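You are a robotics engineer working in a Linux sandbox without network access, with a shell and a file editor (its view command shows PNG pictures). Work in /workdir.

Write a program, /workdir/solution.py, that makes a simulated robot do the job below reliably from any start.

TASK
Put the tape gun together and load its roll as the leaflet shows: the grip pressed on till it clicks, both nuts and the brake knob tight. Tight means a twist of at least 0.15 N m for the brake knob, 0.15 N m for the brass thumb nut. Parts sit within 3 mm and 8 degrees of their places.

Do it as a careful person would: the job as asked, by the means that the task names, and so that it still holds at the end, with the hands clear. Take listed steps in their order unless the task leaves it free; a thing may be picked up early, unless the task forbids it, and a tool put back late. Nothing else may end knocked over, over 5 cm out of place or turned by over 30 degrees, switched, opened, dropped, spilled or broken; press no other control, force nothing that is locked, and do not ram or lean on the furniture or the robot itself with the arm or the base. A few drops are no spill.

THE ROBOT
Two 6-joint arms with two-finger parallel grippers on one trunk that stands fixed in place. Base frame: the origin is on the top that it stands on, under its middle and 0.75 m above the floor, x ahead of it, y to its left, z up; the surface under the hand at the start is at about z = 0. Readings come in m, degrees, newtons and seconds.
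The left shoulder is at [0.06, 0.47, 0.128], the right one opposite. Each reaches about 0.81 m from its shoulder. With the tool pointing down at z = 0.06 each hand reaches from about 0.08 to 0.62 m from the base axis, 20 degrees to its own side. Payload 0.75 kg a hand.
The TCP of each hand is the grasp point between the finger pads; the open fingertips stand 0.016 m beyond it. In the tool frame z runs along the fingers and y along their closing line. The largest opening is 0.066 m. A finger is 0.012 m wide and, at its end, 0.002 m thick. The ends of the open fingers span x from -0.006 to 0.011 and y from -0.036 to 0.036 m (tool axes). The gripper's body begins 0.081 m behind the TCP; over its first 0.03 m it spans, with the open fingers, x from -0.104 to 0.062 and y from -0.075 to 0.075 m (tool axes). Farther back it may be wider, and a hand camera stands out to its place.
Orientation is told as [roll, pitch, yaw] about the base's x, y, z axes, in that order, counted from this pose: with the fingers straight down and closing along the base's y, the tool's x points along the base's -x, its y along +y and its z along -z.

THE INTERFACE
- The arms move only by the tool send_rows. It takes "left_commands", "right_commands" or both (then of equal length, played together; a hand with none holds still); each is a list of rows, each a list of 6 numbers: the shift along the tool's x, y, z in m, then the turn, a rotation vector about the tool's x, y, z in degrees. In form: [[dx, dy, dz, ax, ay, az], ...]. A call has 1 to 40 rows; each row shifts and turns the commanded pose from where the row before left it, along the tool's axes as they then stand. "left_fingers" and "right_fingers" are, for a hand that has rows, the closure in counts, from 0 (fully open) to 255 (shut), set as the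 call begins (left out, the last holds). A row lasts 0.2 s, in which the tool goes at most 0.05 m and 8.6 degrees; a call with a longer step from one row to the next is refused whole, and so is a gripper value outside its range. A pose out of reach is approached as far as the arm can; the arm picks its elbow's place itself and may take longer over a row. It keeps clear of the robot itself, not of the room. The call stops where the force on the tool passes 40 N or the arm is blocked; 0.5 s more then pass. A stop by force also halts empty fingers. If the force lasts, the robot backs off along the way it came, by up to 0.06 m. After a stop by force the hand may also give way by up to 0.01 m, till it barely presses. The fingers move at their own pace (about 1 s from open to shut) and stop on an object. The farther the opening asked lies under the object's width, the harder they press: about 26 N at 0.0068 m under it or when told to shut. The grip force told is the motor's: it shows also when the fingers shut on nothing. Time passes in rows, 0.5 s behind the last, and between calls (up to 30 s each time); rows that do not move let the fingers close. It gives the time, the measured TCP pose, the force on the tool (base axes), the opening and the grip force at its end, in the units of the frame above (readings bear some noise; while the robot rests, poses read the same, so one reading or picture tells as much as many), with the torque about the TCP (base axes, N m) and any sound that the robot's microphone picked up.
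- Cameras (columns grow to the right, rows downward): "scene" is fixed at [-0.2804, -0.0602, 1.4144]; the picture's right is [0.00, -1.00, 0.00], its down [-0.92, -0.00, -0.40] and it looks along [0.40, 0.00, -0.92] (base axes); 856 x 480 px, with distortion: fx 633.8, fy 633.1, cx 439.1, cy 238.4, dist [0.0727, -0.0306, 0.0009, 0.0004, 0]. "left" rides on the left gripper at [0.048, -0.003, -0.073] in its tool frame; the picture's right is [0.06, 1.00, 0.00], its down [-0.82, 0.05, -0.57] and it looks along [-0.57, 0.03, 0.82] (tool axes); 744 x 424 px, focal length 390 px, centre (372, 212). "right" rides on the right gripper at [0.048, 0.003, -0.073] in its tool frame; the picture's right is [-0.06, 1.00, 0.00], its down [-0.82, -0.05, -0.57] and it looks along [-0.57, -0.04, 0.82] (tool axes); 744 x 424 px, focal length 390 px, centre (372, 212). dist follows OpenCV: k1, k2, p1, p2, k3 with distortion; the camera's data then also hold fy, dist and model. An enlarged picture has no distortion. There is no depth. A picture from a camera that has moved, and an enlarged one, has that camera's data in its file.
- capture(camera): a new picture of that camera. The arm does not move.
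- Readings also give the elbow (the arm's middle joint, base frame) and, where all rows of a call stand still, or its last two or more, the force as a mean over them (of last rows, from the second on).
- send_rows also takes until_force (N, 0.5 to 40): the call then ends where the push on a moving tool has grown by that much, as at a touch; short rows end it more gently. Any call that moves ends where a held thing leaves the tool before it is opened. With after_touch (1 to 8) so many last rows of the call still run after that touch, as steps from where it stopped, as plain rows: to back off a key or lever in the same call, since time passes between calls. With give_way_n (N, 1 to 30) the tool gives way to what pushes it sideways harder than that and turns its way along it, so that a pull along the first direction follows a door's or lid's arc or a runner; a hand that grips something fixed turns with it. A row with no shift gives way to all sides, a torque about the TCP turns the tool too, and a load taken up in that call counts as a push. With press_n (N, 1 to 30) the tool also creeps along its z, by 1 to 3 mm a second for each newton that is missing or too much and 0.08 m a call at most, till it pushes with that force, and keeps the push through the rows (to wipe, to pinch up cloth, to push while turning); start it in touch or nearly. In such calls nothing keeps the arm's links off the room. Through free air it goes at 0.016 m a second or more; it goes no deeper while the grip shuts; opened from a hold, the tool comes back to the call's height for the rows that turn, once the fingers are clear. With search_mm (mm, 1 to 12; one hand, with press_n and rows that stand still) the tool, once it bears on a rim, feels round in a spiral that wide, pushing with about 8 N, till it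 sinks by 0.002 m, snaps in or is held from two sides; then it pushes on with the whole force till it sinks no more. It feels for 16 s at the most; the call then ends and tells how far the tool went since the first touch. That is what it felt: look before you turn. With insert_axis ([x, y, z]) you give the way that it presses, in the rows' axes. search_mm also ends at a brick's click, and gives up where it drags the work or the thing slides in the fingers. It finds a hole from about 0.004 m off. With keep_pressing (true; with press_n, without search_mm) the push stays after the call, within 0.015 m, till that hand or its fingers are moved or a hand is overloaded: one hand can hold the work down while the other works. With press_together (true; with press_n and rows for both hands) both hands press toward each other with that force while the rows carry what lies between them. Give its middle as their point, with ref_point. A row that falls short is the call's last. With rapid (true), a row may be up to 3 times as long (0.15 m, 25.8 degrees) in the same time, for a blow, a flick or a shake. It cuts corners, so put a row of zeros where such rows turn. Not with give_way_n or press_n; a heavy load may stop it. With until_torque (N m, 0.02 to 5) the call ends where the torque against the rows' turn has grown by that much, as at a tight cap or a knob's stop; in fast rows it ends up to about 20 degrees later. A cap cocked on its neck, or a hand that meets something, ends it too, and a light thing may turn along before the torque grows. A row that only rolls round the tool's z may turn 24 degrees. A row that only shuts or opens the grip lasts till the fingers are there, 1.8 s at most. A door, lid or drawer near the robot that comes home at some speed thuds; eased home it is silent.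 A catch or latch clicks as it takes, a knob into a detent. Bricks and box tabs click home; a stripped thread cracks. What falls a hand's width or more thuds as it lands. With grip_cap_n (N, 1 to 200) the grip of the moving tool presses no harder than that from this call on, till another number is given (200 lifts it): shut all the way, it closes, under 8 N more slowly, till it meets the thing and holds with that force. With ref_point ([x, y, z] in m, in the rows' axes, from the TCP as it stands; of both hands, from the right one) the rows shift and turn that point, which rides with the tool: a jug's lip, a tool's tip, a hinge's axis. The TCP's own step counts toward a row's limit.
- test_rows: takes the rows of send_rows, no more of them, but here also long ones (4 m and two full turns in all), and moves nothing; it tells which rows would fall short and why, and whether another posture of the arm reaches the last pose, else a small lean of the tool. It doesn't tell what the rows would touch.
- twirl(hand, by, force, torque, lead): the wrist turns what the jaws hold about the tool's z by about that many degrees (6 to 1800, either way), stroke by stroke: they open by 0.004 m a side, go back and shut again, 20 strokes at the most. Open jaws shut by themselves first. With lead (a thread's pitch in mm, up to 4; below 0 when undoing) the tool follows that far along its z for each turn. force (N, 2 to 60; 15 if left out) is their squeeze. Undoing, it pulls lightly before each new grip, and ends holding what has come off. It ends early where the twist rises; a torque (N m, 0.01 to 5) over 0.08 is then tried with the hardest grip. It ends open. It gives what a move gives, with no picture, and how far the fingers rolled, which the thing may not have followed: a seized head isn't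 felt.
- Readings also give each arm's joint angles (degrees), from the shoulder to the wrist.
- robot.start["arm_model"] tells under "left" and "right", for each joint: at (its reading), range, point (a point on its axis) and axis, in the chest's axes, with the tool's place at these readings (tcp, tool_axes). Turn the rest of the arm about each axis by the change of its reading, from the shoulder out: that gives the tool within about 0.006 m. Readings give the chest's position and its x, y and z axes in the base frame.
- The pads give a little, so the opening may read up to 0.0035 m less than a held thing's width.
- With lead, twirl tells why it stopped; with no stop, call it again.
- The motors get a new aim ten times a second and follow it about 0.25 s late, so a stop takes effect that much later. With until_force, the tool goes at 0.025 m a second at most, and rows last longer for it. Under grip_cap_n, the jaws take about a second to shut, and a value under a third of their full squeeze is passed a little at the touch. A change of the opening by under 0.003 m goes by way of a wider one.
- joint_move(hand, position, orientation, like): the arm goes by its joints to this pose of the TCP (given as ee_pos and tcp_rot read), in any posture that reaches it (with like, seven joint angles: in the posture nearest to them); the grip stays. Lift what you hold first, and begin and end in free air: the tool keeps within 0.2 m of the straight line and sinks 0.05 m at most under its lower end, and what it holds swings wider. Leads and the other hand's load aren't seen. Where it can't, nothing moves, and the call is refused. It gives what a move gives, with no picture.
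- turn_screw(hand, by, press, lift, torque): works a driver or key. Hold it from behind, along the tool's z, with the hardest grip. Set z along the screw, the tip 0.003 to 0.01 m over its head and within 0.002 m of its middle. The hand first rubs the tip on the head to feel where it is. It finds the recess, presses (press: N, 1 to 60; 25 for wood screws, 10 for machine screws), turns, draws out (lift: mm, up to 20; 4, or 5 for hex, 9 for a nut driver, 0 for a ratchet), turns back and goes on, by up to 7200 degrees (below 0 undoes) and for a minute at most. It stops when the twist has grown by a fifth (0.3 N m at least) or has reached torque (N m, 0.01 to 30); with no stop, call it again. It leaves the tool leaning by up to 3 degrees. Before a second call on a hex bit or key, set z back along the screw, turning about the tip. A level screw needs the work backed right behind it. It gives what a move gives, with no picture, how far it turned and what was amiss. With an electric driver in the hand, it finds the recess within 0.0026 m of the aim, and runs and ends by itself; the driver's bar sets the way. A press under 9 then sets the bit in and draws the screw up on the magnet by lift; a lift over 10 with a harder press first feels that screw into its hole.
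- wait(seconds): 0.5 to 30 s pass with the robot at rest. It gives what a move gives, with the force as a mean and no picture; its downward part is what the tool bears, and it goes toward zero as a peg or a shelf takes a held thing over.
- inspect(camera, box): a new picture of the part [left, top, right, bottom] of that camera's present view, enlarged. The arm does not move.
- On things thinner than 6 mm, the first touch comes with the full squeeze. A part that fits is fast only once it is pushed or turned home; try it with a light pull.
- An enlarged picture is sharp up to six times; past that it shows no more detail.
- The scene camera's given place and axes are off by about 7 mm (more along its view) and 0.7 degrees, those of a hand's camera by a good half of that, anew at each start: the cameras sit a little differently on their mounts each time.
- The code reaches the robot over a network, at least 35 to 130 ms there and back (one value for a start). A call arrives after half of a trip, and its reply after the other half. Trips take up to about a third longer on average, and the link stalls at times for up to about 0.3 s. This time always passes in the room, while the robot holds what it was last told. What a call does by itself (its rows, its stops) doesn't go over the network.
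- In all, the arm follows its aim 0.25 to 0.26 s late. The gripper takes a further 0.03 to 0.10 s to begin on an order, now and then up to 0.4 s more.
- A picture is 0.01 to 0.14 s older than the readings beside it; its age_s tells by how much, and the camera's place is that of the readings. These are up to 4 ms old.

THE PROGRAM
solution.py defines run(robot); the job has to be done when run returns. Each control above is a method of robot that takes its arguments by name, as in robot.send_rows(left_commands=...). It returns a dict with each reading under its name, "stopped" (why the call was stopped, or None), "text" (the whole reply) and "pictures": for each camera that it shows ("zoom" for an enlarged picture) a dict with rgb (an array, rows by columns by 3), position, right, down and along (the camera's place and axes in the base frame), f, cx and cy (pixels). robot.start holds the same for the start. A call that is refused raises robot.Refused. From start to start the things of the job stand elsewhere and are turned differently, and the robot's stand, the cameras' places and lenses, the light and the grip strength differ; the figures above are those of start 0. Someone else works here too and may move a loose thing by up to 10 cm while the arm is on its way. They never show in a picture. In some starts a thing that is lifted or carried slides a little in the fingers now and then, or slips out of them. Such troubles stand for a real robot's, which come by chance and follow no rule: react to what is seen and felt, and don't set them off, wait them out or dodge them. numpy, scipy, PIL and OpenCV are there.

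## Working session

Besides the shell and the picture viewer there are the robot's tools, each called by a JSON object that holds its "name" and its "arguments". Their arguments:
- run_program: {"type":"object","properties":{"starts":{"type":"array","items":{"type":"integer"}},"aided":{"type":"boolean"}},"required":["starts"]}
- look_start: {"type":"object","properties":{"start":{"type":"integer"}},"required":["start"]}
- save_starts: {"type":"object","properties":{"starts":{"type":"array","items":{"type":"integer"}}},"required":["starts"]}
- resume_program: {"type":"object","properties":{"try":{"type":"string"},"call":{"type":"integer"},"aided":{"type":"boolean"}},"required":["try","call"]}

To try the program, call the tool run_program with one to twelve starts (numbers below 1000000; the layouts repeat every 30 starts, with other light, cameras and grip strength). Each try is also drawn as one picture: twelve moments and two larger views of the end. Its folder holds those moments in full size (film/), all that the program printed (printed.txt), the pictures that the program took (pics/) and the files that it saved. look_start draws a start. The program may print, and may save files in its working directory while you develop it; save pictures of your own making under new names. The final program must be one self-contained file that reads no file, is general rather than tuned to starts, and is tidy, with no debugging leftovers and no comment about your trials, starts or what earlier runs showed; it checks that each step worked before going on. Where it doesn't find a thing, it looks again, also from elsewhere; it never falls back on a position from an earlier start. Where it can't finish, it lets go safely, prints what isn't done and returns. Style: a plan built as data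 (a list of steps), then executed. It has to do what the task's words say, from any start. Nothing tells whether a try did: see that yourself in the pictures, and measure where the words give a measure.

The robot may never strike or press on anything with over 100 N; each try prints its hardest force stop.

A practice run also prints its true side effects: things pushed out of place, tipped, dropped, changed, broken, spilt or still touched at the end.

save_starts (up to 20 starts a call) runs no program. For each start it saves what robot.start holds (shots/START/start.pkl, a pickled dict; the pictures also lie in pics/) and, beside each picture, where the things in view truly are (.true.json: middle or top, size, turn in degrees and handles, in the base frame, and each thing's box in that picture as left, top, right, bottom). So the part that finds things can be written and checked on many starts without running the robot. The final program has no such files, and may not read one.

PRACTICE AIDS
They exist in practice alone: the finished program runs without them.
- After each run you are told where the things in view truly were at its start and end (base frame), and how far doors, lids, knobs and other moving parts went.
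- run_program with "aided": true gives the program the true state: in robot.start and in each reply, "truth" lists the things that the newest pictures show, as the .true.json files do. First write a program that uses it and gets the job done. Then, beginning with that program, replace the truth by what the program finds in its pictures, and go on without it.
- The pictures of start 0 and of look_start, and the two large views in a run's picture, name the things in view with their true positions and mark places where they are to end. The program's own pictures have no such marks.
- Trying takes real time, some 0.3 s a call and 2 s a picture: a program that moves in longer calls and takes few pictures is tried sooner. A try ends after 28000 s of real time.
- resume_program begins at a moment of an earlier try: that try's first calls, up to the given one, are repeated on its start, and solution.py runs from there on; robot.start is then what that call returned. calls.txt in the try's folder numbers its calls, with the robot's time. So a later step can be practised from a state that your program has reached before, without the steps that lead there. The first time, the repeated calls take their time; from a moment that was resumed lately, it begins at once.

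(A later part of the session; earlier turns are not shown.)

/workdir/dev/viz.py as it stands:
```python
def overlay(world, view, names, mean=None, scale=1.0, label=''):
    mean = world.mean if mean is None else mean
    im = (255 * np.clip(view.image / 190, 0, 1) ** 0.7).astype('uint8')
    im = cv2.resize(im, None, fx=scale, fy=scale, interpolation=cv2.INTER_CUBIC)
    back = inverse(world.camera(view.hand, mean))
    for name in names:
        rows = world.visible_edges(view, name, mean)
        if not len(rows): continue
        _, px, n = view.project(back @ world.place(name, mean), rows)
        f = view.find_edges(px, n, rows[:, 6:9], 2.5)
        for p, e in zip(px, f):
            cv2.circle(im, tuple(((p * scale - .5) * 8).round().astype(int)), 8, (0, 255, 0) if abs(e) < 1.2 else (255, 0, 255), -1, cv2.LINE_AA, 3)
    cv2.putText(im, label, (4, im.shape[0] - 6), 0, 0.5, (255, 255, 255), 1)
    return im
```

```bash
cd /workdir; sed -n 1,330p dev/src/e_job.py
```

```text
# ------------------------------------------------------------------ parts

@dataclass
class Hold:
    """How a part is gripped (mm, degrees): its width there, the fingertips' height above its bottom, the
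    hand's turn from the part's, the spot gripped and how far along the tool's x that spot lies."""
    width: float
    tips: float
    yaw: float = 0
    spot: tuple = (0, 0)
    along: float = TIP_X / MM

    def tool(self, half_turn=0.0):
        """The tool's pose in the part's frame."""
        return (shift(*np.multiply(self.spot, MM), self.tips * MM + TIP_Z) @ about_z(self.yaw * DEG + half_turn)
                @ DOWN @ shift(x=-self.along * MM))


@dataclass
class Part:
    """A part's seat on the frame, the heights at which it meets an edge of its post, and its thread's pitch (mm)."""
    seat: tuple
    edges: tuple
    hold: Hold
    pitch: float = 0
    clicks: bool = False

    def drop(self, edge=0):
        """How far it goes down from an edge."""
        return (self.edges[edge] - self.seat[2]) * MM


PARTS = {
    "grip": Part((135.5, 5, HANDLE_TOP), (PEG_TOP,), Hold(34, 3.5, along=-19), clicks=True),
    "guide roller": Part((*INNER_POST, PLATE_TOP), (STUD_TOP, SHOULDER_TOP), Hold(18, 32)),
    "press roller": Part((*MIDDLE_POST, PLATE_TOP), (PIN_TOP, SHOULDER_TOP), Hold(32, 32)),
    "wiper": Part((-5, -113, PLATE_TOP), (STUD_TOP, SHOULDER_TOP), Hold(16.5, 32, yaw=90)),
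    "side bar": Part((*MIDDLE_POST, SHOULDER_TOP), (STUD_TOP,), Hold(24.3, 1, yaw=34.6)),
    "first nut": Part((*INNER_POST, SHOULDER_TOP + 6), (STUD_TOP,), Hold(24, 3.5, along=0), pitch=1),
    "second nut": Part((*CORNER_POST, SHOULDER_TOP + 6), (STUD_TOP,), Hold(24, 3.5, along=0), pitch=1),
    "washer": Part((0, 0, PLATE_TOP), (AXLE_TOP,), Hold(40, 0.3)),
    "hub": Part((0, 0, 7.8), (AXLE_TOP,), Hold(22, 43.5)),
    "roll": Part((0, 0, 10.8), (AXLE_TOP,), Hold(17, 33, spot=(0, 46.5))),
    "disc": Part((0, 0, 60.8), (AXLE_TOP,), Hold(24, 4.5)),
    "spring": Part((0, 0, 70.8), (AXLE_TOP,), Hold(14, 3)),
    "knob": Part((0, 0, 83), (AXLE_TOP,), Hold(32, 3, yaw=90, along=0), pitch=1.25),
}

# The fingertips on the grip: in its middle to press it on, and at its end, leaning out of the
# other hand's way, to hold the frame down.
FINGERTIPS = shift(z=TIP_Z) @ DOWN @ shift(x=-TIP_X)
GRIP_MIDDLE = shift(0.1355, 0.005, 0.032) @ FINGERTIPS
GRIP_END = shift(0.17, 0.005, 0.034) @ about_y(32 * DEG) @ FINGERTIPS
CLOSE_VIEWS = (0.18, -10, 15), (0.2, -55, 10), (0.22, 25, 25)
NUDGES = np.array([(0, 0), (0, 0), (1, 0), (-0.5, 0.9), (-0.5, -0.9), (-1.3, 0), (0.7, 1.2), (0.7, -1.2)]) * MM
TIGHT = 0.15           # N m
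HOLD_DOWN = 18         # N
STROKE_END = 150 * DEG


def symmetries(name):
    return np.arange(0, 360, PERIOD.get(name, 15)) * DEG


def seats(name):
    """The part's possible poses on the frame."""
    return [shift(*np.multiply(PARTS[name].seat, MM)) @ about_z(turn) for turn in symmetries(name)]


def doubt(name, across, up, tilt, turn):
    """Standard deviations of a part's pose; the turn of a round part is never in question."""
    return sigmas(across, up, tilt, turn if name in PERIOD else 0)


def above_tips(name):
    """How far the part stands up between the fingers that hold it."""
    return shape_of(name).height - PARTS[name].hold.tips * MM


def finger_points(opening):
    """Points on both fingers, in the tool's frame."""
    return np.array([(x, side * (opening / 2 / MM + y), 16 - up) for side in (-1, 1) for up in range(0, 61, 6)
                     for x in np.linspace(-1.7 - 0.354 * up, 8.4 + 0.2 * up, 4)
                     for y in (0.098 * up, 1.7 + 0.44 * up)]) * MM


# -------------------------------------------------------------------- job

class Job:
    def __init__(self, robot):
        self.world, self.arms, self.sounds = World(), {}, []
        for hand in HANDS:
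            self.arms[hand] = Arm(robot, self.world, hand, self.arms, self.sounds)
        self.staying = set()      # hands that are parked or hold the frame
        self.last_seen, self.origin, self.failed_grips = {}, {}, []

    # ---- getting about

    def held_by(self, hand):
        return [name for name in self.world.things if self.world.parent(name) == hand]

    def outline(self, name):
        return moved(self.world.place(name), shape_of(name).points)

    def floor(self, hand, goal, start=None):
        """The least height of the tool at which it and its load pass over what stands on the way."""
        tool = self.arms[hand].tool()
        start = (tool if start is None else start)[:2, 3]
        own = np.vstack([moved(tool, finger_points(FULL_OPENING)), *map(self.outline, self.held_by(hand))]) - tool[:3, 3]
        way = goal[:2, 3] - start
        top = 25 * MM
        for name in self.world.things:
            if self.world.parent(name) not in HANDS:
                points = self.outline(name)
                share = np.clip((points[:, :2] - start) @ way / (way @ way + 1e-9), 0, 1)
                apart = np.linalg.norm(points[:, :2] - start - share[:, None] * way, axis=1)
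                top = points[apart < np.hypot(*own.T[:2]).max() + 10 * MM, 2].max(initial=top)
        return top + 10 * MM - own[:, 2].min()

    def go(self, hand, goal, opening=None):
        self.park(OTHER[hand])
        self.staying.discard(hand)
        self.arms[hand].travel(goal, self.floor(hand, goal), opening)

    def park(self, hand):
        if hand not in self.staying:
            goal = shift(0.22, 0.36 * SIDE[hand], 0.24) @ DOWN
            self.arms[hand].travel(goal, self.floor(hand, goal))
            self.staying.add(hand)

    def look_at(self, hand, point, away, yaw=0, pitch=20):
        """Takes a picture of a point from so far away, leaning toward the shoulder as far as the reach asks."""
        mount = self.world.mount(hand, self.world.mean)
        tool = about_z(yaw * DEG) @ about_y(pitch * DEG) @ DOWN
        tool = shift(*point - (tool @ mount @ shift(z=away))[:3, 3]) @ tool
        axis = np.cross((0, 0, 1), shoulder(hand) - point)
        for slant in np.arange(0, 45, 4) * DEG:
            goal = turned_about(point, slant * axis / np.linalg.norm(axis)) @ tool
            goal = at_height(goal, max(goal[2, 3], self.floor(hand, goal, goal) + SAG))
            if within_reach(hand, goal, elbow=42) and goal[0, 3] > 0.12:
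                self.go(hand, goal, FULL_OPENING)
                return self.arms[hand].view()
        return None

    def views(self, hand, point, viewpoints):
        """Pictures of a point, one after the other, from those viewpoints that the arm reaches."""
        return filter(None, (self.look_at(hand, point, *viewpoint) for viewpoint in viewpoints))

    # ---- finding things

    def assembly(self):
        return ["frame"] + [name for name in self.world.things if self.world.parent(name) == "frame"]

    def frame_middle(self):
        return (self.world.place("frame") @ shift(0.05, -0.05))[:3, 3]

    def calibrate(self, hand):
        """Learns the arm's and its camera's errors from the fingers and from views of the frame."""
        world, seen, fingers = self.world, 0, False
        for viewpoint in ((0.33, 0, 15), (0.27, 25, 0), (0.24, -25, 25), (0.25, -70, 10), (0.2, -30, 0),
                          (0.2, 15, 15), (0.3, -45, 20), (0.3, 10, 10), (0.24, -10, 5)):
            known = "frame" in world.things
            middle = self.frame_middle() if known else np.array([0.28, 0, 0])
            view = self.look_at(hand, middle, *viewpoint)
            if view is None:
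                continue
            fingers |= bool(world.track(view, [hand], reach=6 if fingers else 30, share=0.85))
            if known:
                seen += bool(world.find(view, ["frame"], "frame", 0.06, 10 * DEG))
            else:
                seen += world.discover(view, "frame", shift(*middle), 0.18)
            if seen >= 6 and fingers:
                break
        if seen < 4 or not fingers:
            raise Trouble(f"the {hand} camera does not find the frame")

    def survey(self, hand):
        """Looks over this hand's side of the bench for the parts."""
        middle = np.array([0.28, 0.26 * SIDE[hand], 0.008])
        self.scan(self.look_at(hand, middle, 0.33, 0, 25), shift(*middle), 0.17)

    def scan(self, view, around, span):
        """Forgets the loose parts that a picture fails to show, and looks in it for all that are missing."""
        world = self.world
        for name in [name for name in PARTS if name in world.things and world.parent(name) is None]:
            if distance(world.place(name), around) < span:
                fit = world.fit(view, [name], 8)
                if fit.visible[name] > 25 and not fit.shows(name, 0.5):
                    self.lose(name, "has been moved")
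        for name in PARTS:
            if name not in world.things:
                world.discover(view, name, around, span)

    def lose(self, name, why):
        """Forgets where a part is, so that it will be searched for."""
        self.last_seen[name] = self.world.place(name)[:2, 3]
        del self.world.things[name]
        return Trouble(f"the {name} {why}")

    def search(self, name):
        """Looks for a part on its post, round where it was last seen, then all over the bench."""
        if name in self.origin and self.search_post(name):
            return
        spots = [(x, y) for y in (-0.36, -0.22, -0.07, 0.07, 0.22, 0.36) for x in (0.2, 0.34)]
        if name in self.last_seen:
            last = self.last_seen[name]
            spots = [last] + sorted(spots, key=lambda spot: np.linalg.norm(spot - last))
        for away, yaw in ((0.27, 0), (0.22, -50)):
            for x, y in spots:
                view = self.look_at("left" if y > 0 else "right", np.array([x, y, 0.008]), away, yaw, 25)
                if view:
                    self.scan(view, shift(x, y, 0.008), 0.14)
                if name in self.world.things:
                    return
        raise Trouble(f"the {name} is nowhere to be seen")

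    def search_post(self, name):
        """Looks from several sides whether a part is anywhere along its post."""
        world, seat = self.world, seats(name)[0]
        point = (world.place("frame") @ seat @ shift(z=shape_of(name).height / 2))[:3, 3]
        for view in self.views("left", point, CLOSE_VIEWS):
            self.sight_frame(view)
            for height in np.arange(0, PARTS[name].drop(), 4 * MM):
                world.put(name, "frame", shift(z=height) @ seat, doubt(name, 0.6, 2, 1, 20 if PARTS[name].pitch else 2))
                if world.track(view, [name], share=0.7):
                    return True
            del world.things[name]
        return False

    def sight_frame(self, view):
        """Takes in the frame, which a touch may have shifted, and what is on it. Returns what shows."""
        self.world.loosen("frame", sigmas(0.7, 0, 0, 0.4))
        return self.world.follow(view, self.assembly(), sigmas(3.5, 0, 0, 2))

    def seek_frame(self, view):
        """The same for a frame that may have been moved a long way."""
        shown = self.sight_frame(view)
        if "frame" in shown:
            return shown
        self.world.loosen("frame", sigmas(40, 0, 0, 10))
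        anchors = [name for name in ("grip", "frame") if name in self.assembly()]
        return next(filter(None, (self.world.find(view, self.assembly(), name, 0.12, 45 * DEG) for name in anchors)), [])

    def locate_frame(self):
        for hand in [hand for hand in HANDS if not self.held_by(hand)]:
            views = self.views(hand, self.frame_middle(), ((0.27, 0, 20), (0.33, -35, 15), (0.33, 20, 10)))
            if any(map(self.seek_frame, views)):
                return
        raise Trouble("the frame is nowhere to be seen")

    def in_place(self, name, screwed_down):
        """Whether the part, as last seen, sits on its seat or, not yet screwed down, on its thread."""
        part, local = PARTS[name], self.world.local(name)
        off = local[:3, 3] - np.multiply(part.seat, MM)
        highest = part.drop() if part.pitch and not screwed_down else 2.5 * MM
        return np.linalg.norm(off[:2]) < 2.5 * MM and -3 * MM < off[2] < highest and lean(local) < 5 * DEG

    def check(self, hand, name, screwed_down=False):
        """Sees that a mounted part is in place, if need be from several sides."""
        point = (self.world.place(name) @ shift(z=shape_of(name).height / 2))[:3, 3]
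        seen = False
        for shown in chain([self.sight_frame(self.arms[hand].view())],
                           map(self.seek_frame, self.views(hand, point, CLOSE_VIEWS))):
            seen |= name in shown
            if name in shown and self.in_place(name, screwed_down):
                return
        raise Trouble(f"the {name} is off its seat") if seen else self.lose(name, "does not show on the frame")

    # ---- choosing a grip

    def awkwardness(self, hand, tool, name, opening, rise):
        """The cost of a pose of the tool: infinite beyond reach, high near other things or facing the window."""
        if not (within_reach(hand, tool) and within_reach(hand, shift(z=rise) @ tool)):
            return np.inf
        points, gap = moved(tool, finger_points(opening)), 1.0
        for other in self.world.things:
            if other != name and self.world.parent(other) not in HANDS:
                local = moved(inverse(self.world.place(other)), points)
                for planes in shape_of(other).solids:
                    beside = planes[np.abs(planes[:, 2]) < 0.5]
                    under = local[local[:, 2] < -planes[planes[:, 2].argmax(), 3] - 0.5 * MM]
                    gap = (under @ beside[:, :3].T + beside[:, 3]).max(1).min(initial=gap)
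        body = moved(tool, np.array([(x, y, -0.081) for x in (-0.104, 0.062) for y in (-0.075, 0.075)]))
        near_leaflet = (body[:, 0] - 0.5 * body[:, 2]).max() - 0.40
        yaw = heading(tool) / DEG
        failures = sum(distance(tool, failed) < 0.015 and abs(wrapped(yaw - heading(failed) / DEG, 180)) < 40
                       for failed in self.failed_grips)
        return (abs(wrapped(yaw + 10, 360)) + 3 * max(0, 60 - abs(wrapped(yaw - 95, 360))) + 300 * failures
                + 60 * max(0, 8 - gap / MM) + 10 * max(0, near_leaflet / MM))

    def best_end(self, hand, name, grasp, ends, rise):
        """The cheapest of these poses for a part held so: its cost and its index."""
        opening = (PARTS[name].hold.width + 10) * MM
        costs = [self.awkwardness(hand, end @ grasp, name, opening, rise) for end in ends]
        return min(costs), int(np.argmin(costs))

    def best_grip(self, name, ends, rise, hands=HANDS):
        """The cheapest way to take the part to one of these poses: cost, hand, the part's turn and the grasp."""
        starts = [self.world.place(name) @ about_z(turn) for turn in symmetries(name)]
        options = []
        for hand in hands:
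            for grasp in PARTS[name].hold.tool(), PARTS[name].hold.tool(np.pi):
                cost, start = self.best_end(hand, name, grasp, starts, 0.04)
                options.append((cost + self.best_end(hand, name, grasp, ends, rise)[0],
                                hand, symmetries(name)[start], grasp))
        return min(options, key=lambda option: option[0])

    def spare_places(self, name):
        """Free poses on the table, by the frame, that both hands reach; for a large part, where it came from."""
        others = np.vstack([self.outline(other)[:, :2] for other in self.world.things if other != name])

        def room(spot):
            reached = all(within_reach(hand, shift(*spot, 0.1) @ DOWN) for hand in HANDS)
            return reached * min(np.linalg.norm(others - spot, axis=1).min(), 0.07) - 0.1 * abs(spot[1])

        spot = max(((x, y) for x in np.arange(0.17, 0.4, 0.01) for y in np.arange(-0.07, 0.075, 0.01)), key=room)
        place = upright((*spot, 0), heading(self.world.place("frame")))
        if room(spot) < shape_of(name).radius + 5 * MM:
            place = self.origin.get(name, place)
        return [place @ about_z(turn) for turn in symmetries(name)]

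    # ---- handling

    def pick(self, name, hand, turn, grasp):
        world, arm, hold = self.world, self.arms[hand], PARTS[name].hold
        opening, clear = min((hold.width + 12) * MM, FULL_OPENING), above_tips(name)
        world.put(name, None, world.place(name) @ about_z(turn), resting(name))

        def goal(rise=0.0):
            return shift(z=rise) @ levelled(world.place(name)) @ grasp
```

```bash
cd /workdir; sed -n 331,640p dev/src/e_job.py; cat dev/src/f_plan.py
```

```text
        self.go(hand, goal(clear + 0.04), FULL_OPENING)
        if not world.discover(arm.view(), name, levelled(world.place(name)), 0.02, 15 * DEG):
            raise self.lose(name, "is not where it was")
        arm.approach(goal(clear + 0.012))
        if name not in world.track(arm.view(), [name, hand]):
            raise self.lose(name, "is not where it was")
        arm.set_fingers(opening)
        arm.approach(goal(clear + 0.006))
        arm.sink(goal(), 5 * MM, 8 * MM)
        if name not in world.track(arm.view(), [name]):
            raise self.lose(name, "is not where it was")
        arm.settle(goal(), across=0.8 * MM, up=1.2 * MM)
        if arm.miss(goal())[0][2] > -3 * MM:
            arm.set_fingers(0)
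        if not self.grips(hand, name):
            self.failed_grips.append(goal())
            raise self.lose(name, "was missed by the fingers")
        self.origin.setdefault(name, levelled(world.place(name)))
        local = inverse(arm.tool()) @ world.place(name)
        local = shift(y=-moved(local, np.array([*hold.spot, hold.tips]) * MM)[1]) @ local
        world.put(name, hand, local, doubt(name, 0.8, 0.8, 1.2, 2))
        arm.lift(0.025)
        self.sight_load(hand, name)

    def grips(self, hand, name):
        return abs(self.arms[hand].opening / MM + 1.5 - PARTS[name].hold.width) < 3.5

    def sight_load(self, hand, name):
        """Looks how the part lies in the fingers, and returns the picture."""
        view = self.arms[hand].view()
        self.world.loosen(name, doubt(name, 0.3, 0.3, 0.5, 0.3))
        if not (self.grips(hand, name) and self.world.follow(view, [name], doubt(name, 3, 3, 6, 3))):
            raise Trouble(f"the {name} has slipped in the fingers")
        return view

    def release(self, hand, name):
        arm = self.arms[hand]
        arm.play([shift(z=max(0, arm.push() - 5 * MM)) @ arm.aim])
        arm.set_fingers(arm.opening + 10 * MM)
        arm.lift(max(above_tips(name) + 0.02, self.floor(hand, arm.tool()) - arm.tool()[2, 3]), stride=0.02)
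        arm.set_fingers(FULL_OPENING)

    def set_down(self, hand, name, ends):
        """Stands the held part on the bench."""
        arm, grasp = self.arms[hand], inverse(self.world.local(name))
        goal = ends[self.best_end(hand, name, grasp, ends, 0.02)[1]] @ grasp
        self.go(hand, shift(z=0.025) @ goal)
        arm.approach(shift(z=0.012) @ goal)
        arm.sink(goal, -2 * MM, 4 * MM)
        self.world.put(name, None, at_height(levelled(self.world.place(name)), ends[0][2, 3]), doubt(name, 1, 1.5, 1, 1))
        self.release(hand, name)

    def fetch(self, name):
        """Gets the part into a hand that reaches its seat, if need be by way of the table between the arms."""
        ends, rise = [self.world.place("frame") @ seat for seat in seats(name)], PARTS[name].drop() + 0.02
        cost, *way = self.best_grip(name, ends, rise)
        if cost == np.inf:
            spare = self.spare_places(name)
            cost, *way = self.best_grip(name, spare, 0.02)
            if cost < np.inf:
                self.pick(name, *way)
                self.set_down(way[0], name, spare)
                cost, *way = self.best_grip(name, ends, rise)
        if cost == np.inf:
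            raise Trouble(f"no hand can take the {name} to its seat")
        self.pick(name, *way)
        return way[0]

    # ---- putting a part on

    def vantage(self, hand, goal):
        """A pose near the goal from which the frame shows past the fingers and their load."""
        world, arm, options = self.world, self.arms[hand], []
        for back in (0, 0.025, 0.05, 0.075, 0.1):
            tool = goal @ shift(x=back)
            tool = at_height(tool, max(tool[2, 3], self.floor(hand, tool, goal) + 0.01)) if back else tool
            if within_reach(hand, tool, elbow=25) or not back:
                world.read_tool[hand] = world.reading_for(hand, tool)
                edges = sum(world.visible_edges(arm.last_view, name, world.mean)[:, 9].sum() for name in self.assembly())
                world.read_tool[hand] = arm.read
                options.append((min(edges, 90) - 300 * back, tool))
        return max(options, key=lambda option: option[0])[1]

    def carried(self, name, seat, rise=0.0):
        """The tool's pose with its load so far above this seat."""
        return shift(z=rise) @ self.world.place("frame") @ seat @ inverse(self.world.local(name))

    def bring_over(self, hand, name, seat):
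        """Takes the held part to just above its post."""
        arm, drop = self.arms[hand], PARTS[name].drop()
        self.go(hand, self.vantage(hand, self.carried(name, seat, drop + 0.03)))
        if not self.sight_frame(self.sight_load(hand, name)):
            raise Trouble("the frame is not where it was")
        above = self.carried(name, seat, drop + 0.025)
        if distance(arm.tool(), above) > 0.012:
            arm.approach(at_height(above, max(arm.tool()[2, 3], above[2, 3])))
        arm.approach(self.carried(name, seat, drop + 0.012))

    def ease_past(self, hand, name, seat, edge):
        """Lowers the held part past an edge so high above its seat; if it lands on it, tries close by."""
        arm, past = self.arms[hand], edge - (2 * MM if PARTS[name].pitch else min(5 * MM, edge / 2))
        for nudge in NUDGES:
            self.sight_frame(self.sight_load(hand, name))
            spot = shift(*nudge) @ seat
            if arm.miss(self.carried(name, spot, edge + 0.005))[0][2] < -2 * MM:
                arm.approach(self.carried(name, spot, edge + 0.005))
            arm.settle(self.carried(name, spot, edge + 0.004), across=0.5 * MM, up=2.2 * MM)
            hover = arm.aim
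            if arm.sink(self.carried(name, spot), past, 3 * MM) <= past + 0.7 * MM:
                return spot
            arm.play([shift(z=0.009) @ hover])
        raise Trouble(f"the {name} does not go onto its post")

    def lower(self, hand, name, seat):
        """Takes the part down its post, shaking it loose if it sticks. Returns its height above the seat."""
        arm, part = self.arms[hand], PARTS[name]
        for edge in range(len(part.edges)):
            spot = self.ease_past(hand, name, seat, part.drop(edge))
        goal = self.carried(name, spot)
        height = arm.sink(goal, 0.5 * MM, 2 * MM if part.pitch else 10 * MM)
        for _ in range(3):
            if height > 2.5 * MM and not (part.pitch or part.clicks):
                arm.shake(arm.steered(goal, max(0, arm.push())))
                height = arm.sink(goal, 0.5 * MM, 6 * MM)
        return height

    def latched(self):
        return [sound for sound in self.sounds if sound in ("snap", "click", "pop")][-1:] not in ([], ["pop"])

    def touch_grip(self, spot):
        """Sets the right hand's fingertips on the grip."""
        arm = self.arms["right"]
        self.go("right", shift(z=0.04) @ self.world.place("frame") @ spot, FULL_OPENING)
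        if "grip" not in self.sight_frame(arm.view()):
            raise Trouble("the grip does not show on the handle")
        top = self.world.place("frame") @ spot
        arm.set_fingers(10 * MM)
        arm.approach(shift(z=0.012) @ top)
        if abs(arm.sink(top, -6 * MM, 3 * MM)) > 5.5 * MM:
            raise Trouble("the fingers do not meet the grip")

    def press_grip(self):
        """Presses on the grip, unless it has clicked and not come loose since."""
        if self.latched():
            return
        arm = self.arms["right"]
        self.touch_grip(GRIP_MIDDLE)
        for force in (15, 25):
            if not self.latched():
                arm.send([STILL] * 8, press_n=force)
        arm.lift(0.035)
        arm.set_fingers(FULL_OPENING)
        if not self.latched():
            raise Trouble("the grip does not click")

    def mount(self, name):
        """Takes a part to its seat and lets go; one with a thread is only started on it. Returns the hand."""
        world, part = self.world, PARTS[name]
        hand = self.fetch(name)
        arm, ends = self.arms[hand], [world.place("frame") @ seat for seat in seats(name)]
        seat = seats(name)[self.best_end(hand, name, inverse(world.local(name)), ends, part.drop() + 0.015)[1]]
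        self.bring_over(hand, name, seat)
        height, held = self.lower(hand, name, seat), world.local(name)
        turn = STROKE_END - arm.wrist() if part.pitch else 0
        world.put(name, "frame", shift(z=height if part.pitch else 0) @ seat @ about_z(-turn), doubt(name, 0.6, 2, 1, 3))
        if turn:
            arm.play([arm.aim @ held @ about_z(-angle) @ inverse(held) for angle in np.arange(0, turn, 7.5 * DEG)])
        self.release(hand, name)
        return hand

    def fit(self, name):
        if name not in self.world.things:
            self.search(name)
        hand = "left" if name in self.assembly() and self.in_place(name, screwed_down=False) else self.mount(name)
        if PARTS[name].clicks and not self.latched():
            self.press_grip()
            hand = "right"
        self.check(hand, name)

    # ---- tightening

    def hold_frame(self):
        """The right hand holds the frame down on the bench, so that it cannot turn along."""
        self.touch_grip(GRIP_END)
        self.arms["right"].bear_down(HOLD_DOWN)
        self.staying.add("right")

    def over(self, name, yaw, rise=0.0):
        """The tool's pose for turning a part, or so far above it."""
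        return upright(self.world.place(name)[:3, 3], yaw) @ shift(z=PARTS[name].hold.tips * MM + TIP_Z + rise) @ DOWN

    def take_anew(self, name, wrist):
        """The left hand lets go of the part, turns to about this angle of the wrist and grips it again."""
        world, arm, hold = self.world, self.arms["left"], PARTS[name].hold
        arm.set_fingers((hold.width + 13) * MM)
        world.loosen(name, doubt(name, 0.1, 0.7, 0.2, 3))
        self.sight_frame(arm.view())
        angle = wrist - arm.wrist()
        if name in PERIOD:
            angle += wrapped(heading(arm.tool()) - angle - heading(world.place(name)) - hold.yaw * DEG, PERIOD[name] * DEG)
        arm.roll(angle)
        arm.settle(self.over(name, heading(arm.tool())), across=1.1 * MM, up=1.5 * MM, tries=6)
        arm.set_fingers(0)
        if not self.grips("left", name):
            raise Trouble(f"the {name} was missed by the fingers")

    def turn(self, name, angle, **options):
        """Turns the gripped part down its thread; tells whether the whole turn was made."""
        world = self.world
        loose = world.local(name)[2, 3] / MM - PARTS[name].seat[2] > 3
        turned = self.arms["left"].roll(angle, stride=(20 if loose else 8.5) * DEG, **options)
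        parent, base = world.things[name]
        world.things[name] = parent, shift(z=-turned / (2 * np.pi) * PARTS[name].pitch * MM) @ base @ about_z(-turned)
        if turned != angle:
            self.arms["right"].bear_down(HOLD_DOWN)
        return turned == angle

    def snug_up(self, name, friction):
        """Turns in small steps till the twist is ample or the fingers slip. Returns the greatest twist."""
        most = 0.0
        for _ in range(14):
            self.turn(name, 3 * DEG)
            twist = self.arms["left"].twist() - friction
            most = max(most, twist)
            if twist > 1.5 * TIGHT or twist < most - 0.07:
                break
        return most

    def screw_down(self, name):
        arm, free_twists, yaw = self.arms["left"], [0.05], heading(self.world.place("frame"))
        for _ in range(round(PARTS[name].drop() / MM / PARTS[name].pitch * 1.3) + 4):
            self.take_anew(name, -135 * DEG)
            if abs(wrapped(heading(self.world.place("frame")) - yaw)) > 8 * DEG:
                raise Trouble("the frame turns along")
            if self.turn(name, STROKE_END - arm.wrist(), until_torque=0.8 * TIGHT):
                free_twists.append(arm.twist())
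                continue
            for _ in range(3):
                self.take_anew(name, -40 * DEG)
                twist = self.snug_up(name, np.median(free_twists))
                if twist > 1.2 * TIGHT:
                    return
                if twist < 0.5 * TIGHT:
                    break
        raise Trouble(f"the {name} does not come tight")

    def tighten(self, name):
        """The left hand screws a part down while the right one keeps the frame from turning along."""
        arm = self.arms["left"]
        if name not in self.assembly():
            self.fit(name)
        self.hold_frame()
        self.go("left", self.over(name, -20 * DEG, 0.045), FULL_OPENING)
        if name not in self.sight_frame(arm.view()):
            raise self.lose(name, "does not show on its thread")
        arm.set_fingers((PARTS[name].hold.width + 13) * MM)
        arm.approach(self.over(name, -20 * DEG, above_tips(name) + 0.008))
        arm.sink(self.over(name, -20 * DEG), 4 * MM, 6 * MM)
        self.screw_down(name)
        self.raise_hands()
        self.world.loosen(name, doubt(name, 0.1, 1, 0.2, 10))
        self.check("left", name, screwed_down=True)

    # ---- winding up

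    def raise_hands(self):
        """Opens and lifts each hand that carries nothing."""
        for hand in ("left", "right"):
            arm = self.arms[hand]
            arm.ease_off()
            for name in self.held_by(hand):
                if arm.opening < 3 * MM:
                    self.lose(name, "has slipped out")
            if not self.held_by(hand) and arm.read[2, 3] < 0.16:
                arm.set_fingers(arm.opening + 12 * MM)
                arm.lift(0.04)
                arm.set_fingers(FULL_OPENING)
                self.staying.discard(hand)

    def unload(self):
        for hand in HANDS:
            for name in self.held_by(hand):
                self.set_down(hand, name, self.spare_places(name))

    def recover(self):
        self.raise_hands()
        for arm in self.arms.values():
            arm.aim_known = False
        if "frame" in self.world.things:
            self.locate_frame()
        self.unload()

    def inspect(self, hand):
        """Looks the finished tape gun over."""
        self.press_grip()
        shown = set()
        for view in self.views(hand, self.frame_middle() + (0, 0, 0.04), ((0.24, 0, 15), (0.24, -50, 10))):
            shown.update(self.sight_frame(view))
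        wrong = [name for name in PARTS if name in shown and not self.in_place(name, screwed_down=True)]
        if wrong or "frame" not in shown:
            raise Trouble(f"not in place: {', '.join(wrong) or 'frame'}")

    def withdraw(self):
        self.raise_hands()
        self.unload()
        for hand in HANDS:
            self.park(hand)
# ------------------------------------------------------------------- plan

@dataclass
class Step:
    title: str
    action: object
    subject: str


PLAN = [
    Step("measure the right arm's errors", Job.calibrate, "right"),
    Step("look over the right side", Job.survey, "right"),
    Step("measure the left arm's errors", Job.calibrate, "left"),
    Step("look over the left side", Job.survey, "left"),
    Step("press the grip on", Job.fit, "grip"),
    Step("put the guide roller on", Job.fit, "guide roller"),
    Step("put the press roller on", Job.fit, "press roller"),
    Step("put the wiper on", Job.fit, "wiper"),
    Step("put the side bar on", Job.fit, "side bar"),
    Step("start the first nut", Job.fit, "first nut"),
    Step("tighten the first nut", Job.tighten, "first nut"),
    Step("start the second nut", Job.fit, "second nut"),
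    Step("tighten the second nut", Job.tighten, "second nut"),
    Step("put the brake washer on", Job.fit, "washer"),
    Step("put the hub on", Job.fit, "hub"),
    Step("load the roll", Job.fit, "roll"),
    Step("put the retaining disc on", Job.fit, "disc"),
    Step("put the brake spring on", Job.fit, "spring"),
    Step("start the brake knob", Job.fit, "knob"),
    Step("tighten the brake knob", Job.tighten, "knob"),
    Step("look the tape gun over", Job.inspect, "left"),
]
TRIES = 6


def carry_out(job, step, troubles):
    """Tries a step till it works; tells whether it did."""
    for attempt in range(TRIES):
        try:
            if attempt:
                job.recover()
            step.action(job, step.subject)
            return True
        except troubles as trouble:
            print(f"{step.title}: {trouble}")
    return False


def run(robot):
    job, troubles, remaining = Job(robot), (Trouble, robot.Refused), list(PLAN)
    while remaining and carry_out(job, remaining[0], troubles):
        remaining.pop(0)
    try:
        job.withdraw()
    except troubles as trouble:
        print(f"withdrawing the hands: {trouble}")
    print("Not done: " + "; ".join(step.title for step in remaining) if remaining else "The tape gun is together.")
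```

```bash
cd /workdir; cat dev/hooks.py; cat dev/build.py; cat dev/sub.py
```

```text
# ======== development harness
import pickle, os, time, traceback
np.set_printoptions(precision=1, suppress=True, linewidth=200)
TRUE = {'tape gun frame': ('frame', (-77, 54)), 'red grip shell': ('grip', (0, 0)), 'white guide roller': ('guide roller', (0, 0)), 'black press roller': ('press roller', (0, 0)), 'yellow tape wiper': ('wiper', (11, 0)), 'blue side bar': ('side bar', (5, -10)), 'brass thumb nut': ('nut', (0, 0)), 'green brake washer': ('washer', (0, 0)), 'orange roll hub': ('hub', (0, 0)), 'brown tape roll': ('roll', (0, 0)), 'white retaining disc': ('disc', (0, 0)), 'brake spring': ('spring', (0, 0)), 'brake knob': ('knob', (0, 0))}
class Spy:
    def __init__(s, robot): s.r = robot; s.start = robot.start; s.Refused = robot.Refused; s.n = 0; s.t = 0; s.truth = None; s.log = open('log.txt', 'w', buffering=1); os.makedirs('ov', exist_ok=True)
    def __getattr__(s, name):
        def call(**k):
            s.n += 1; r = getattr(s.r, name)(**k); s.t = r.get('time', s.t)
            if name in ('capture', 'inspect'): s.truth = r.get('truth')
            if r.get('stopped') or 'heard' in r.get('text', '') or 'sound' in r.get('text', ''): note('  !', name, r.get('stopped'), [l for l in r['text'].split('\n') if 'heard' in l or 'sound' in l])
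            return r
        return call
SPY = None
import re
def note(*a): _print(re.sub(r'(?<=\S)  +', ' ', ' '.join(map(str, [SPY.n, '%.0fs' % SPY.t, *a]))).replace('[ ', '[').replace(' ]', ']').replace("'", ''), file=SPY.log)
def truth_of(world, name):
    c = [t for t in SPY.truth or [] if t['name'] in TRUE and TRUE[t['name']][0] == kind_of(name)]
    if not c or name not in world.things: return ''
    P = world.place(name); t = min(c, key=lambda t: np.linalg.norm(np.array(t['centre'][:2]) - P[:2, 3])); o = TRUE[t['name']][1]
    T = upright((*t['centre'][:2], t['foot_top_z'][0]), t['yaw'] * DEG) @ shift(o[0] * MM, o[1] * MM)
    return f" est-true {(P[:3, 3] - T[:3, 3]) / MM} tilt est {lean(P) / DEG:.1f} true {t.get('tilt')} yaw {t['yaw']}"
def wrap(cls, name, after):
    f = getattr(cls, name)
    def g(self, *a, **k):
        r = f(self, *a, **k); after(self, r, *a, **k); return r
    setattr(cls, name, g)
LAST = {}
def keep_fit(self, r, view, names, *a, **k): LAST.update({n: '%.2f/%d' % (r.agreeing[n] / max(r.visible[n], 1), r.agreeing[n]) for n in names}); LAST['fits'] = LAST.get('fits', 0) + 1
wrap(World, 'fit', keep_fit)
def snap(self, view, names, label):
    names = [n for n in names if n in self.things or n in HANDS]
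    cv2.imwrite(f'ov/{SPY.n:04d}_{label}.jpg', overlay(self, view, names, label=f'{SPY.n} {label}')[..., ::-1], [1, 88])
def record(world, view, names):
    with open('rec.pkl', 'ab') as f: pickle.dump((SPY.n, view.hand, view.opening, list(names), {k: v for k, v in vars(world).items() if k != 'spread'}, [t for t in SPY.truth or [] if t['name'] in TRUE]), f)
_accept = World.accept
def accept(self, view, fit, share):
    names = list(fit.visible); r = _accept(self, view, fit, share); record(self, view, r)
    note('  track', view.hand, 'fits', LAST.pop('fits', 0), ', '.join('%s%s %.2f/%d' % ('' if n in r else '~', n, fit.agreeing[n] / max(fit.visible[n], 1), fit.agreeing[n]) for n in names if fit.visible[n] >= 10 or n == names[0]))
    for n in dict.fromkeys([names[0], names[-1]]):
        if n in self.things:
            L = self.local(n); note('      ', n, 'in', self.parent(n), L[:3, 3] / MM, 'tiltxy', L[:2, 2] / DEG, 'yaw %.1f' % (heading(L) / DEG), truth_of(self, n))
    snap(self, view, names + [n for n in self.things if self.parent(n) == view.hand and n not in names], 'track')
    return r
World.accept = accept
def after_find(self, r, view, name, *a, **k):
    if r: self.fit(view, [name], 3); record(self, view, [name])
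    note('  discover', view.hand, name, r, LAST.get(name), self.place(name)[:3, 3] / MM if r else '', truth_of(self, name) if r else ''); LAST.pop('fits', 0)
    snap(self, view, [name], 'find_' + name.replace(' ', ''))
wrap(World, 'discover', after_find)
wrap(World, 'find', lambda self, r, *a, **k: r or note('  find FAILED'))
wrap(Arm, 'roll', lambda self, r, angle, *a, **k: note('  roll %.0f of %.0f wrist %.0f twist %.2f' % (r / DEG, angle / DEG, self.wrist() / DEG, self.twist()), 'F', np.array(self.reply[self.hand + '_ft_force']), 'w', round(self.opening / MM, 1)))
wrap(Job, 'snug_up', lambda self, r, name, friction: (note('SNUG', name, 'net %.2f friction %.2f' % (r, friction)), REPORT.append('%s twist %.2f' % (name, r))))
wrap(Job, 'lower', lambda self, r, hand, name, seat: note('LOWERED', name, 'height %.1f' % (r / MM)))
wrap(Arm, 'shake', lambda self, r, aim: VERBOSE and note('  shake'))
REPORT = []
def arm_state(self, goal):
    o, t = self.miss(goal); return f"miss {o / MM} turn {t / DEG} push {self.push() / MM:.1f} aside {(self.aim - self.read)[:2, 3] / MM} w {self.opening / MM:.1f} F {np.array(self.reply[self.hand + '_ft_force'])}"
for _n in ('settle', 'sink', 'approach'): wrap(Arm, _n, lambda self, r, goal, *a, _n=_n, **k: note('  ' + _n, arm_state(self, goal)))
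_steered = Arm.steered
def steered(self, goal, *a, **k):
    if VERBOSE: note('        .', arm_state(self, goal))
    return _steered(self, goal, *a, **k)
Arm.steered = steered
wrap(Arm, 'set_fingers', lambda self, r, w: note('  fingers', round(w / MM, 1), '->', round(self.opening / MM, 1), self.reply[self.hand + '_finger_force']))
wrap(Arm, 'lift', lambda self, r, h, *a, **k: note('  lift', round(h / MM), 'z', round(self.read[2, 3] / MM, 1), 'push', round(self.push() / MM, 1)))
wrap(Arm, 'travel', lambda self, r, goal, floor, *a: note('  travel', self.hand, goal[:3, 3] / MM, 'yaw %.0f floor %.0f' % (heading(goal) / DEG, floor / MM), 'miss', self.miss(goal)[0] / MM))
def cal(self, r, hand): note('CAL', hand, np.round(self.world.mean[self.world.slots[hand, 'joints']] / DEG, 2).tolist(), np.round(self.world.mean[self.world.slots[hand, 'mount']] / sigmas(1, 1, 1, 1), 2).tolist())
wrap(Job, 'calibrate', cal)
def dump(job, label):
    pickle.dump((vars(job.world), {h: (a.aim, a.aim_known) for h, a in job.arms.items()}, {k: v for k, v in vars(job).items() if k not in ('robot', 'world', 'arms')}, SPY.n), open(f'state_{label}.pkl', 'wb'))
def restore(robot, path):
    w, aims, rest, n = pickle.load(open(path, 'rb')); job = Job.__new__(Job); job.world = World(); vars(job.world).update(w); job.sounds = ["snap"]; job.failed_grips = []; vars(job).update(rest); job.arms = {}; SPY.n = n
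    reply = robot.wait(seconds=0.5)
    for h in HANDS:
        a = job.arms[h] = Arm.__new__(Arm); a.robot, a.world, a.hand, a.sounds, a.arms = robot, job.world, h, job.sounds, job.arms; a.take(reply); a.aim, a.aim_known = aims[h]; a.unpressed = None
    return job
_print = print
def print(*a): note('PRINT', *a); _print(SPY.n, *a)
def run(robot):
    global SPY
    SPY = robot = Spy(robot)
    try:
        job = restore(robot, RESUME) if RESUME else Job(robot)
        if 'custom' in globals(): return custom(job)
        for k, step in enumerate(PLAN):
            if k in STEPS:
                dump(job, k); note('STEP', k, step.title)
                if not carry_out(job, step, (Trouble, robot.Refused)): print('GAVE UP at', k, step.title); break
        else: dump(job, max(STEPS) + 1); print('done, t %.0f' % SPY.t, *REPORT)
        cal(job, 0, 'left'); cal(job, 0, 'right')
        if WITHDRAW: job.withdraw()
    except Exception:
        note(traceback.format_exc()); _print(traceback.format_exc()[-700:])
wrap(Arm, 'bear_down', lambda self, r, f: note('HOLD', arm_state(self, self.world.place('frame') @ GRIP_END)))
"""build.py final | build.py dev 'STEPS=range(3); RESUME=None'"""
import glob, sys
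src = ''.join(open(f).read().rstrip('\n') + '\n\n\n' for f in sorted(glob.glob('/workdir/dev/src/*.py'))).rstrip('\n') + '\n'
if sys.argv[1] == 'dev':
    src += '\nSTEPS=range(21); RESUME=None; VERBOSE=False; WITHDRAW=True\n' + (sys.argv[2] if len(sys.argv) > 2 else '') + '\n' + open('/workdir/dev/viz.py').read() + open('/workdir/dev/hooks.py').read() + (open(sys.argv[3]).read() if len(sys.argv) > 3 else '')
compile(src, 'solution.py', 'exec'); open('/workdir/solution.py', 'w').write(src); print(len(src.split('\n')), 'lines')
def sub(path, *pairs):
    path='/workdir/dev/'+path; s=open(path).read()
    for a,b in pairs:
        assert s.count(a)==1, (s.count(a), a)
        s=s.replace(a,b)
    open(path,'w').write(s)
def between(path, first, last, new):
    path='/workdir/dev/'+path; s=open(path).read(); assert s.count(first)==1,(s.count(first),first)
    a=s.index(first); b=s.index(last,a+1) if last else len(s); open(path,'w').write(s[:a]+new+s[b:])
```

```bash
cd /workdir; cat dev/chk.py; cat dev/t_pick.py; cat dev/t_hand.py; cat dev/x/pop.py; nproc; ls runs | tail -15
```

```text
"""offline helpers: replay a picture of a run against the state saved before a step"""
exec(open('/workdir/dev/core.py').read())
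def load_world(run, k):
    w = World(); vars(w).update(pickle.load(open(f'/workdir/runs/{run}/state_{k}.pkl', 'rb'))[0]); return w
def load_view(run, call, opening=FULL_OPENING):
    calls = [int(l.split()[0]) for l in open(f'/workdir/runs/{run}/calls.txt') if 'capture' in l]
    fs = sorted((f for f in glob.glob(f'/workdir/runs/{run}/pics/*.json') if '/000_' not in f and 'true' not in f), key=lambda f: int(f.split('/')[-1].split('_')[0]))
    f = fs[calls.index(call)]; p = json.load(open(f)); p['rgb'] = cv2.imread(f[:-4] + 'png')[..., ::-1]
    return View(f.split('_')[-1][:-5], p, opening)
def bright(v): return (255 * np.clip(v.image / 190, 0, 1) ** 0.7).astype('uint8')
def recs(run):
    out = []
    with open(f'/workdir/runs/{run}/rec.pkl', 'rb') as f:
        while True:
            try: out.append(pickle.load(f))
            except EOFError: return out
def rec_world(r):
    w = World(); vars(w).update(r[4]); w.spread = np.zeros((len(w.mean),) * 2); return w
def crop(w, v, name, half=16, size=190, dots=True, label=''):
    rel = inverse(w.camera(v.hand)) @ w.place(name); c = moved(rel, np.array([[0, 0, SHAPES[kind_of(name)].height / 2]]))[0]
    p = v.pixels(c); k = size / 2 / (half * MM * v.focus / c[2])
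    im = cv2.warpAffine(bright(v), np.array([[k, 0, size / 2 - k * (p[0] - .5)], [0, k, size / 2 - k * (p[1] - .5)]]), (size, size), flags=cv2.INTER_CUBIC)
    rows = w.visible_edges(v, name, w.mean)
    if dots and len(rows):
        _, px, n = v.project(rel, rows); f = v.find_edges(px, n, rows[:, 6:9], 2.5)
        for q, e in zip(px, f): cv2.circle(im, tuple((((q - p) * k + size / 2) * 8).round().astype(int)), 8, (0, 255, 0) if abs(e) < 1.2 else (255, 0, 255), -1, cv2.LINE_AA, 3)
    cv2.putText(im, label, (2, size - 4), 0, 0.4, (255, 255, 255), 1); return im
def grid(ims, n):
    ims = ims + [ims[0] * 0] * (-len(ims) % n); cv2.imwrite('/tmp/s.png', np.vstack([np.hstack(ims[i:i + n]) for i in range(0, len(ims), n)])[..., ::-1])
import functools
recs = functools.lru_cache(None)(recs)
@functools.lru_cache(None)
def states(run): return sorted(((lambda s: (s[3], s[0]))(pickle.load(open(f, 'rb'))) for f in glob.glob(f'/workdir/runs/{run}/state_*.pkl')), key=lambda s: s[0])
def world_at(run, call):
    """the world as it was just before this picture, with approximate spread"""
    r = [r for r in recs(run) if r[0] < call][-1]; w = rec_world(copy.deepcopy(r)); s = [s for n, s in states(run) if n <= call][-1]
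    n = len(s['mean']); w.spread = np.eye(len(w.mean)) * 1e-7; w.spread[:n, :n] = s['spread']; return w
def pick_cases(kind, runs):
    out = []
    for run in runs:
        L = open(f'/workdir/runs/{run}/log.txt').read().split('\n')
        for a, b in zip(L, L[1:]):
            m = re.match(r'(\d+) \d+s +discover (\w+) (.*?) (True|False)', b); t = re.search(r'travel \w+ \[(.*?)\]', a)
            if m and t and kind_of(m[3]) == kind:
                g = np.array(t[1].split(), float) * MM
                if g[2] < 0.15: out.append((run, int(m[1]), m[3], shift(g[0], g[1], g[2] - above_tips(m[3]) - 0.04 - PARTS[m[3]].hold.tips * MM - TIP_Z), m[4]))
    return out
RUNS = [f'020_start{s}' for s in range(30, 42)]
exec(open('/workdir/dev/chk.py').read())
for kind in [k for k in SHAPES if k not in ('frame','roll')]:
    res=[];bad=[]
    for run,call,name,around,old in pick_cases(kind,RUNS):
        w=world_at(run,call); v=load_view(run,call); w.attend(v)
        if name in PERIOD:
            r=[r for r in recs(run) if r[0]>=call and name in r[4]['things']]
            if not r: continue
            around=upright(around[:3,3],heading(rec_world(r[0]).place(name)))
        w.things.pop(name,None)
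        if w.discover(v,name,around,.02,15*DEG):
            P=w.place(name); f=w.fit(v,[name],3); g=w.things[name][1][2,3]
            res.append((f.share(),(P[2,3]/MM+4)%8-4))
            if abs(res[-1][1])>2.5: bad.append(f'z{run[-2:]}:{call}={res[-1][1]:.1f}/g{g/MM:.0f}')
        else: bad.append(f'{run[-2:]}:{call}({old[0]})')
    res=np.array(res); print(kind,len(res),'share',np.sort(res[:,0])[[0,len(res)//2]],'z %.1f sd %.1f'%(res[:,1].mean(),res[:,1].std()),*bad[:9])
"""replays the in-hand looks of one kind of part"""
exec(open('/workdir/dev/chk.py').read())
ALL=[f'020_start{s}' for s in range(30,42)]+[f'025_start{s}' for s in range(42,54)]+[f'028_start{s}' for s in range(54,66)]
def carries(kind, runs=ALL):
    for run in runs:
        caps=[int(l.split()[0]) for l in open(f'/workdir/runs/{run}/calls.txt') if 'capture' in l]
        closed=False; cur=None; name=hand=None
        for l in open(f'/workdir/runs/{run}/log.txt'):
            if not l[0].isdigit(): continue
            n=int(l.split()[0]); m=re.match(r'\d+ \d+s +track (\w+) fits \d+ ~?(.*?) \d',l)
            if m and cur is None: hand,name=m[1],m[2]
            if ' fingers ' in l: closed=' fingers 0.0' in l; width=float(l.split()[-2])*MM if closed else width if cur else 0
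            if cur and (' fingers ' in l or 'left the tool' in l or 'has slipped' in l):
                if kind_of(cur[0])==kind: yield run,*cur[:2],cur[3],[c for c in caps if cur[2]<c<=n]
                cur=None
            if re.search(r' lift 25 ',l) and closed and cur is None: cur=name,hand,n,width
def replay(run,name,hand,width,calls,hold,ims=None):
    out=[]; base=inverse(hold.tool()); mean=np.zeros(6); spread=np.diag(doubt(name,0.8,0.8,1.2,2)**2)
    for c in calls:
        w=world_at(run,c); w.spread*=0; v=load_view(run,c,width); w.read_tool[hand]=v.read_camera@inverse(w.given_mount[hand]); w.things[name]=hand,base; s=w.slots[name]; w.mean[s]=mean; w.spread[np.ix_(s,s)]=spread
        class A: opening=width; view=staticmethod(lambda: v)
        j=Job.__new__(Job); j.world=w; j.arms={hand:A}
        try: j.sight_load(hand,name); ok=True
        except Trouble: ok=False
        mean,spread=w.mean[s],w.spread[np.ix_(s,s)]; f=w.fit(v,[name],3); L=w.local(name); out.append((c,ok,f.share(),*((L-base)[:3,3]/MM),lean(L)/DEG))
        if ims is not None: ims[c]=crop(w,v,name,half=1.5*SHAPES[kind_of(name)].radius/MM+4,label=f'{run[-2:]}:{c} {f.share():.2f}')
    return out
if __name__=='__main__':
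    kind=sys.argv[1]; show=[]; tot=[]
    for run,name,hand,width,calls in carries(kind,[r for r in ALL if r[:3] in sys.argv[2]]):
        if not calls: continue
        ims={}; o=replay(run,name,hand,width,calls,Hold(24,3.5,along=0) if kind=='nut' else Hold(14,3),ims); a=np.array(o,float); tot.append(a)
        odd=not a[:,1].all() or np.ptp(a[:,3])>0.7 or np.abs(a[:,5]).max()>2 or a[:,6].max()>3.5
        if odd: print(run[-2:],calls[0],'ok',a[:,1].astype(int),'sh',a[:,2].min().round(2),'x',a[:,3].round(1),'z',a[:,5].round(1),'tilt',a[:,6].max().round(1)); show.append(ims[int(a[a[:,2].argmin(),0])])
    a=np.vstack(tot); print(len(tot),'carries',len(a),'looks; failed',int((a[:,1]==0).sum()),'share pct',np.percentile(a[:,2],[0,5,25,50]))
    if show: grid(show[:24],8)

def st(arm, label):
    r = arm.reply; h = arm.hand
    print(label, 'w %.1f' % (arm.opening / MM), 'ff', r[h + '_finger_force'], 'F', r[h + '_ft_force'], 'z %.1f' % (arm.tool()[2, 3] / MM), arm.sounds); arm.sounds.clear()
def custom(job):
    arm = job.arms['right']; world = job.world
    def goal(rise=0.0): return shift(z=rise) @ world.place("frame") @ HANDLE_GRASP
    job.go("right", goal(0.06), FULL_OPENING); job.sight_frame(arm.view())
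    arm.approach(goal(0.03)); arm.sink(goal(), 6 * MM, 8 * MM); job.sight_frame(arm.view())
    arm.settle(goal(), across=1 * MM, up=2 * MM)
    for cap in (4, 8, 12, 16, 20, 26, 200):
        arm.send([STILL] * 8, 0, grip_cap_n=cap); st(arm, 'cap %d' % cap)
    for k in range(3):
        arm.set_fingers(FULL_OPENING); st(arm, 'open')
        arm.set_fingers(0); st(arm, 'shut')
    for v in ((0, 0, 4), (0, 0, -4), (0, 0, 8), (0, 0, -8)):
        base = arm.aim
        arm.play([turned_about(base[:3, 3], np.array(v) * DEG) @ base]); st(arm, 'turn %s' % (v,)); arm.play([base])
    arm.set_fingers(FULL_OPENING); arm.lift(0.04); job.sight_frame(arm.view())
    top = lambda rise: shift(z=rise) @ world.place('frame') @ shift(0.1355, 0.005, 0.032 + TIP_Z) @ about_z(0) @ DOWN @ shift(x=-TIP_X)
    job.go('right', top(0.03), 0.01); arm.approach(top(0.01)); arm.sink(top(0), -2 * MM, 3 * MM); st(arm, 'on top')
    for f in (5, 10, 20):
        arm.send([STILL] * 8, press_n=f); arm.lose_aim(); st(arm, 'press %d' % f)
    arm.lift(0.03)
    hold = PARTS['grip'].hold
    g = lambda rise: shift(z=rise) @ world.place('frame') @ seats('grip')[0] @ Hold(34, 7).tool()
    job.go('right', g(0.05), FULL_OPENING); job.sight_frame(arm.view()); arm.approach(g(0.02)); arm.sink(g(0), 4 * MM, 6 * MM); arm.settle(g(0)); arm.set_fingers(0); st(arm, 'gripped shell')
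    for k in range(6):
        arm.play([shift(z=0.007) @ arm.aim]); st(arm, 'up')
    arm.view(); print([(t['name'], t['foot_top_z'], t.get('tilt')) for t in SPY.truth if t['name'] in ('tape gun frame', 'red grip shell')])
    arm.sink(g(0), -1 * MM, 4 * MM); st(arm, 'down')
    for f in (10, 20):
        arm.send([STILL] * 8, press_n=f); arm.lose_aim(); st(arm, 'press %d' % f)
2
025_start53
026_start42
027_start24
028_start54
028_start55
028_start56
028_start57
028_start58
028_start59
028_start60
028_start61
028_start62
028_start63
028_start64
028_start65
```

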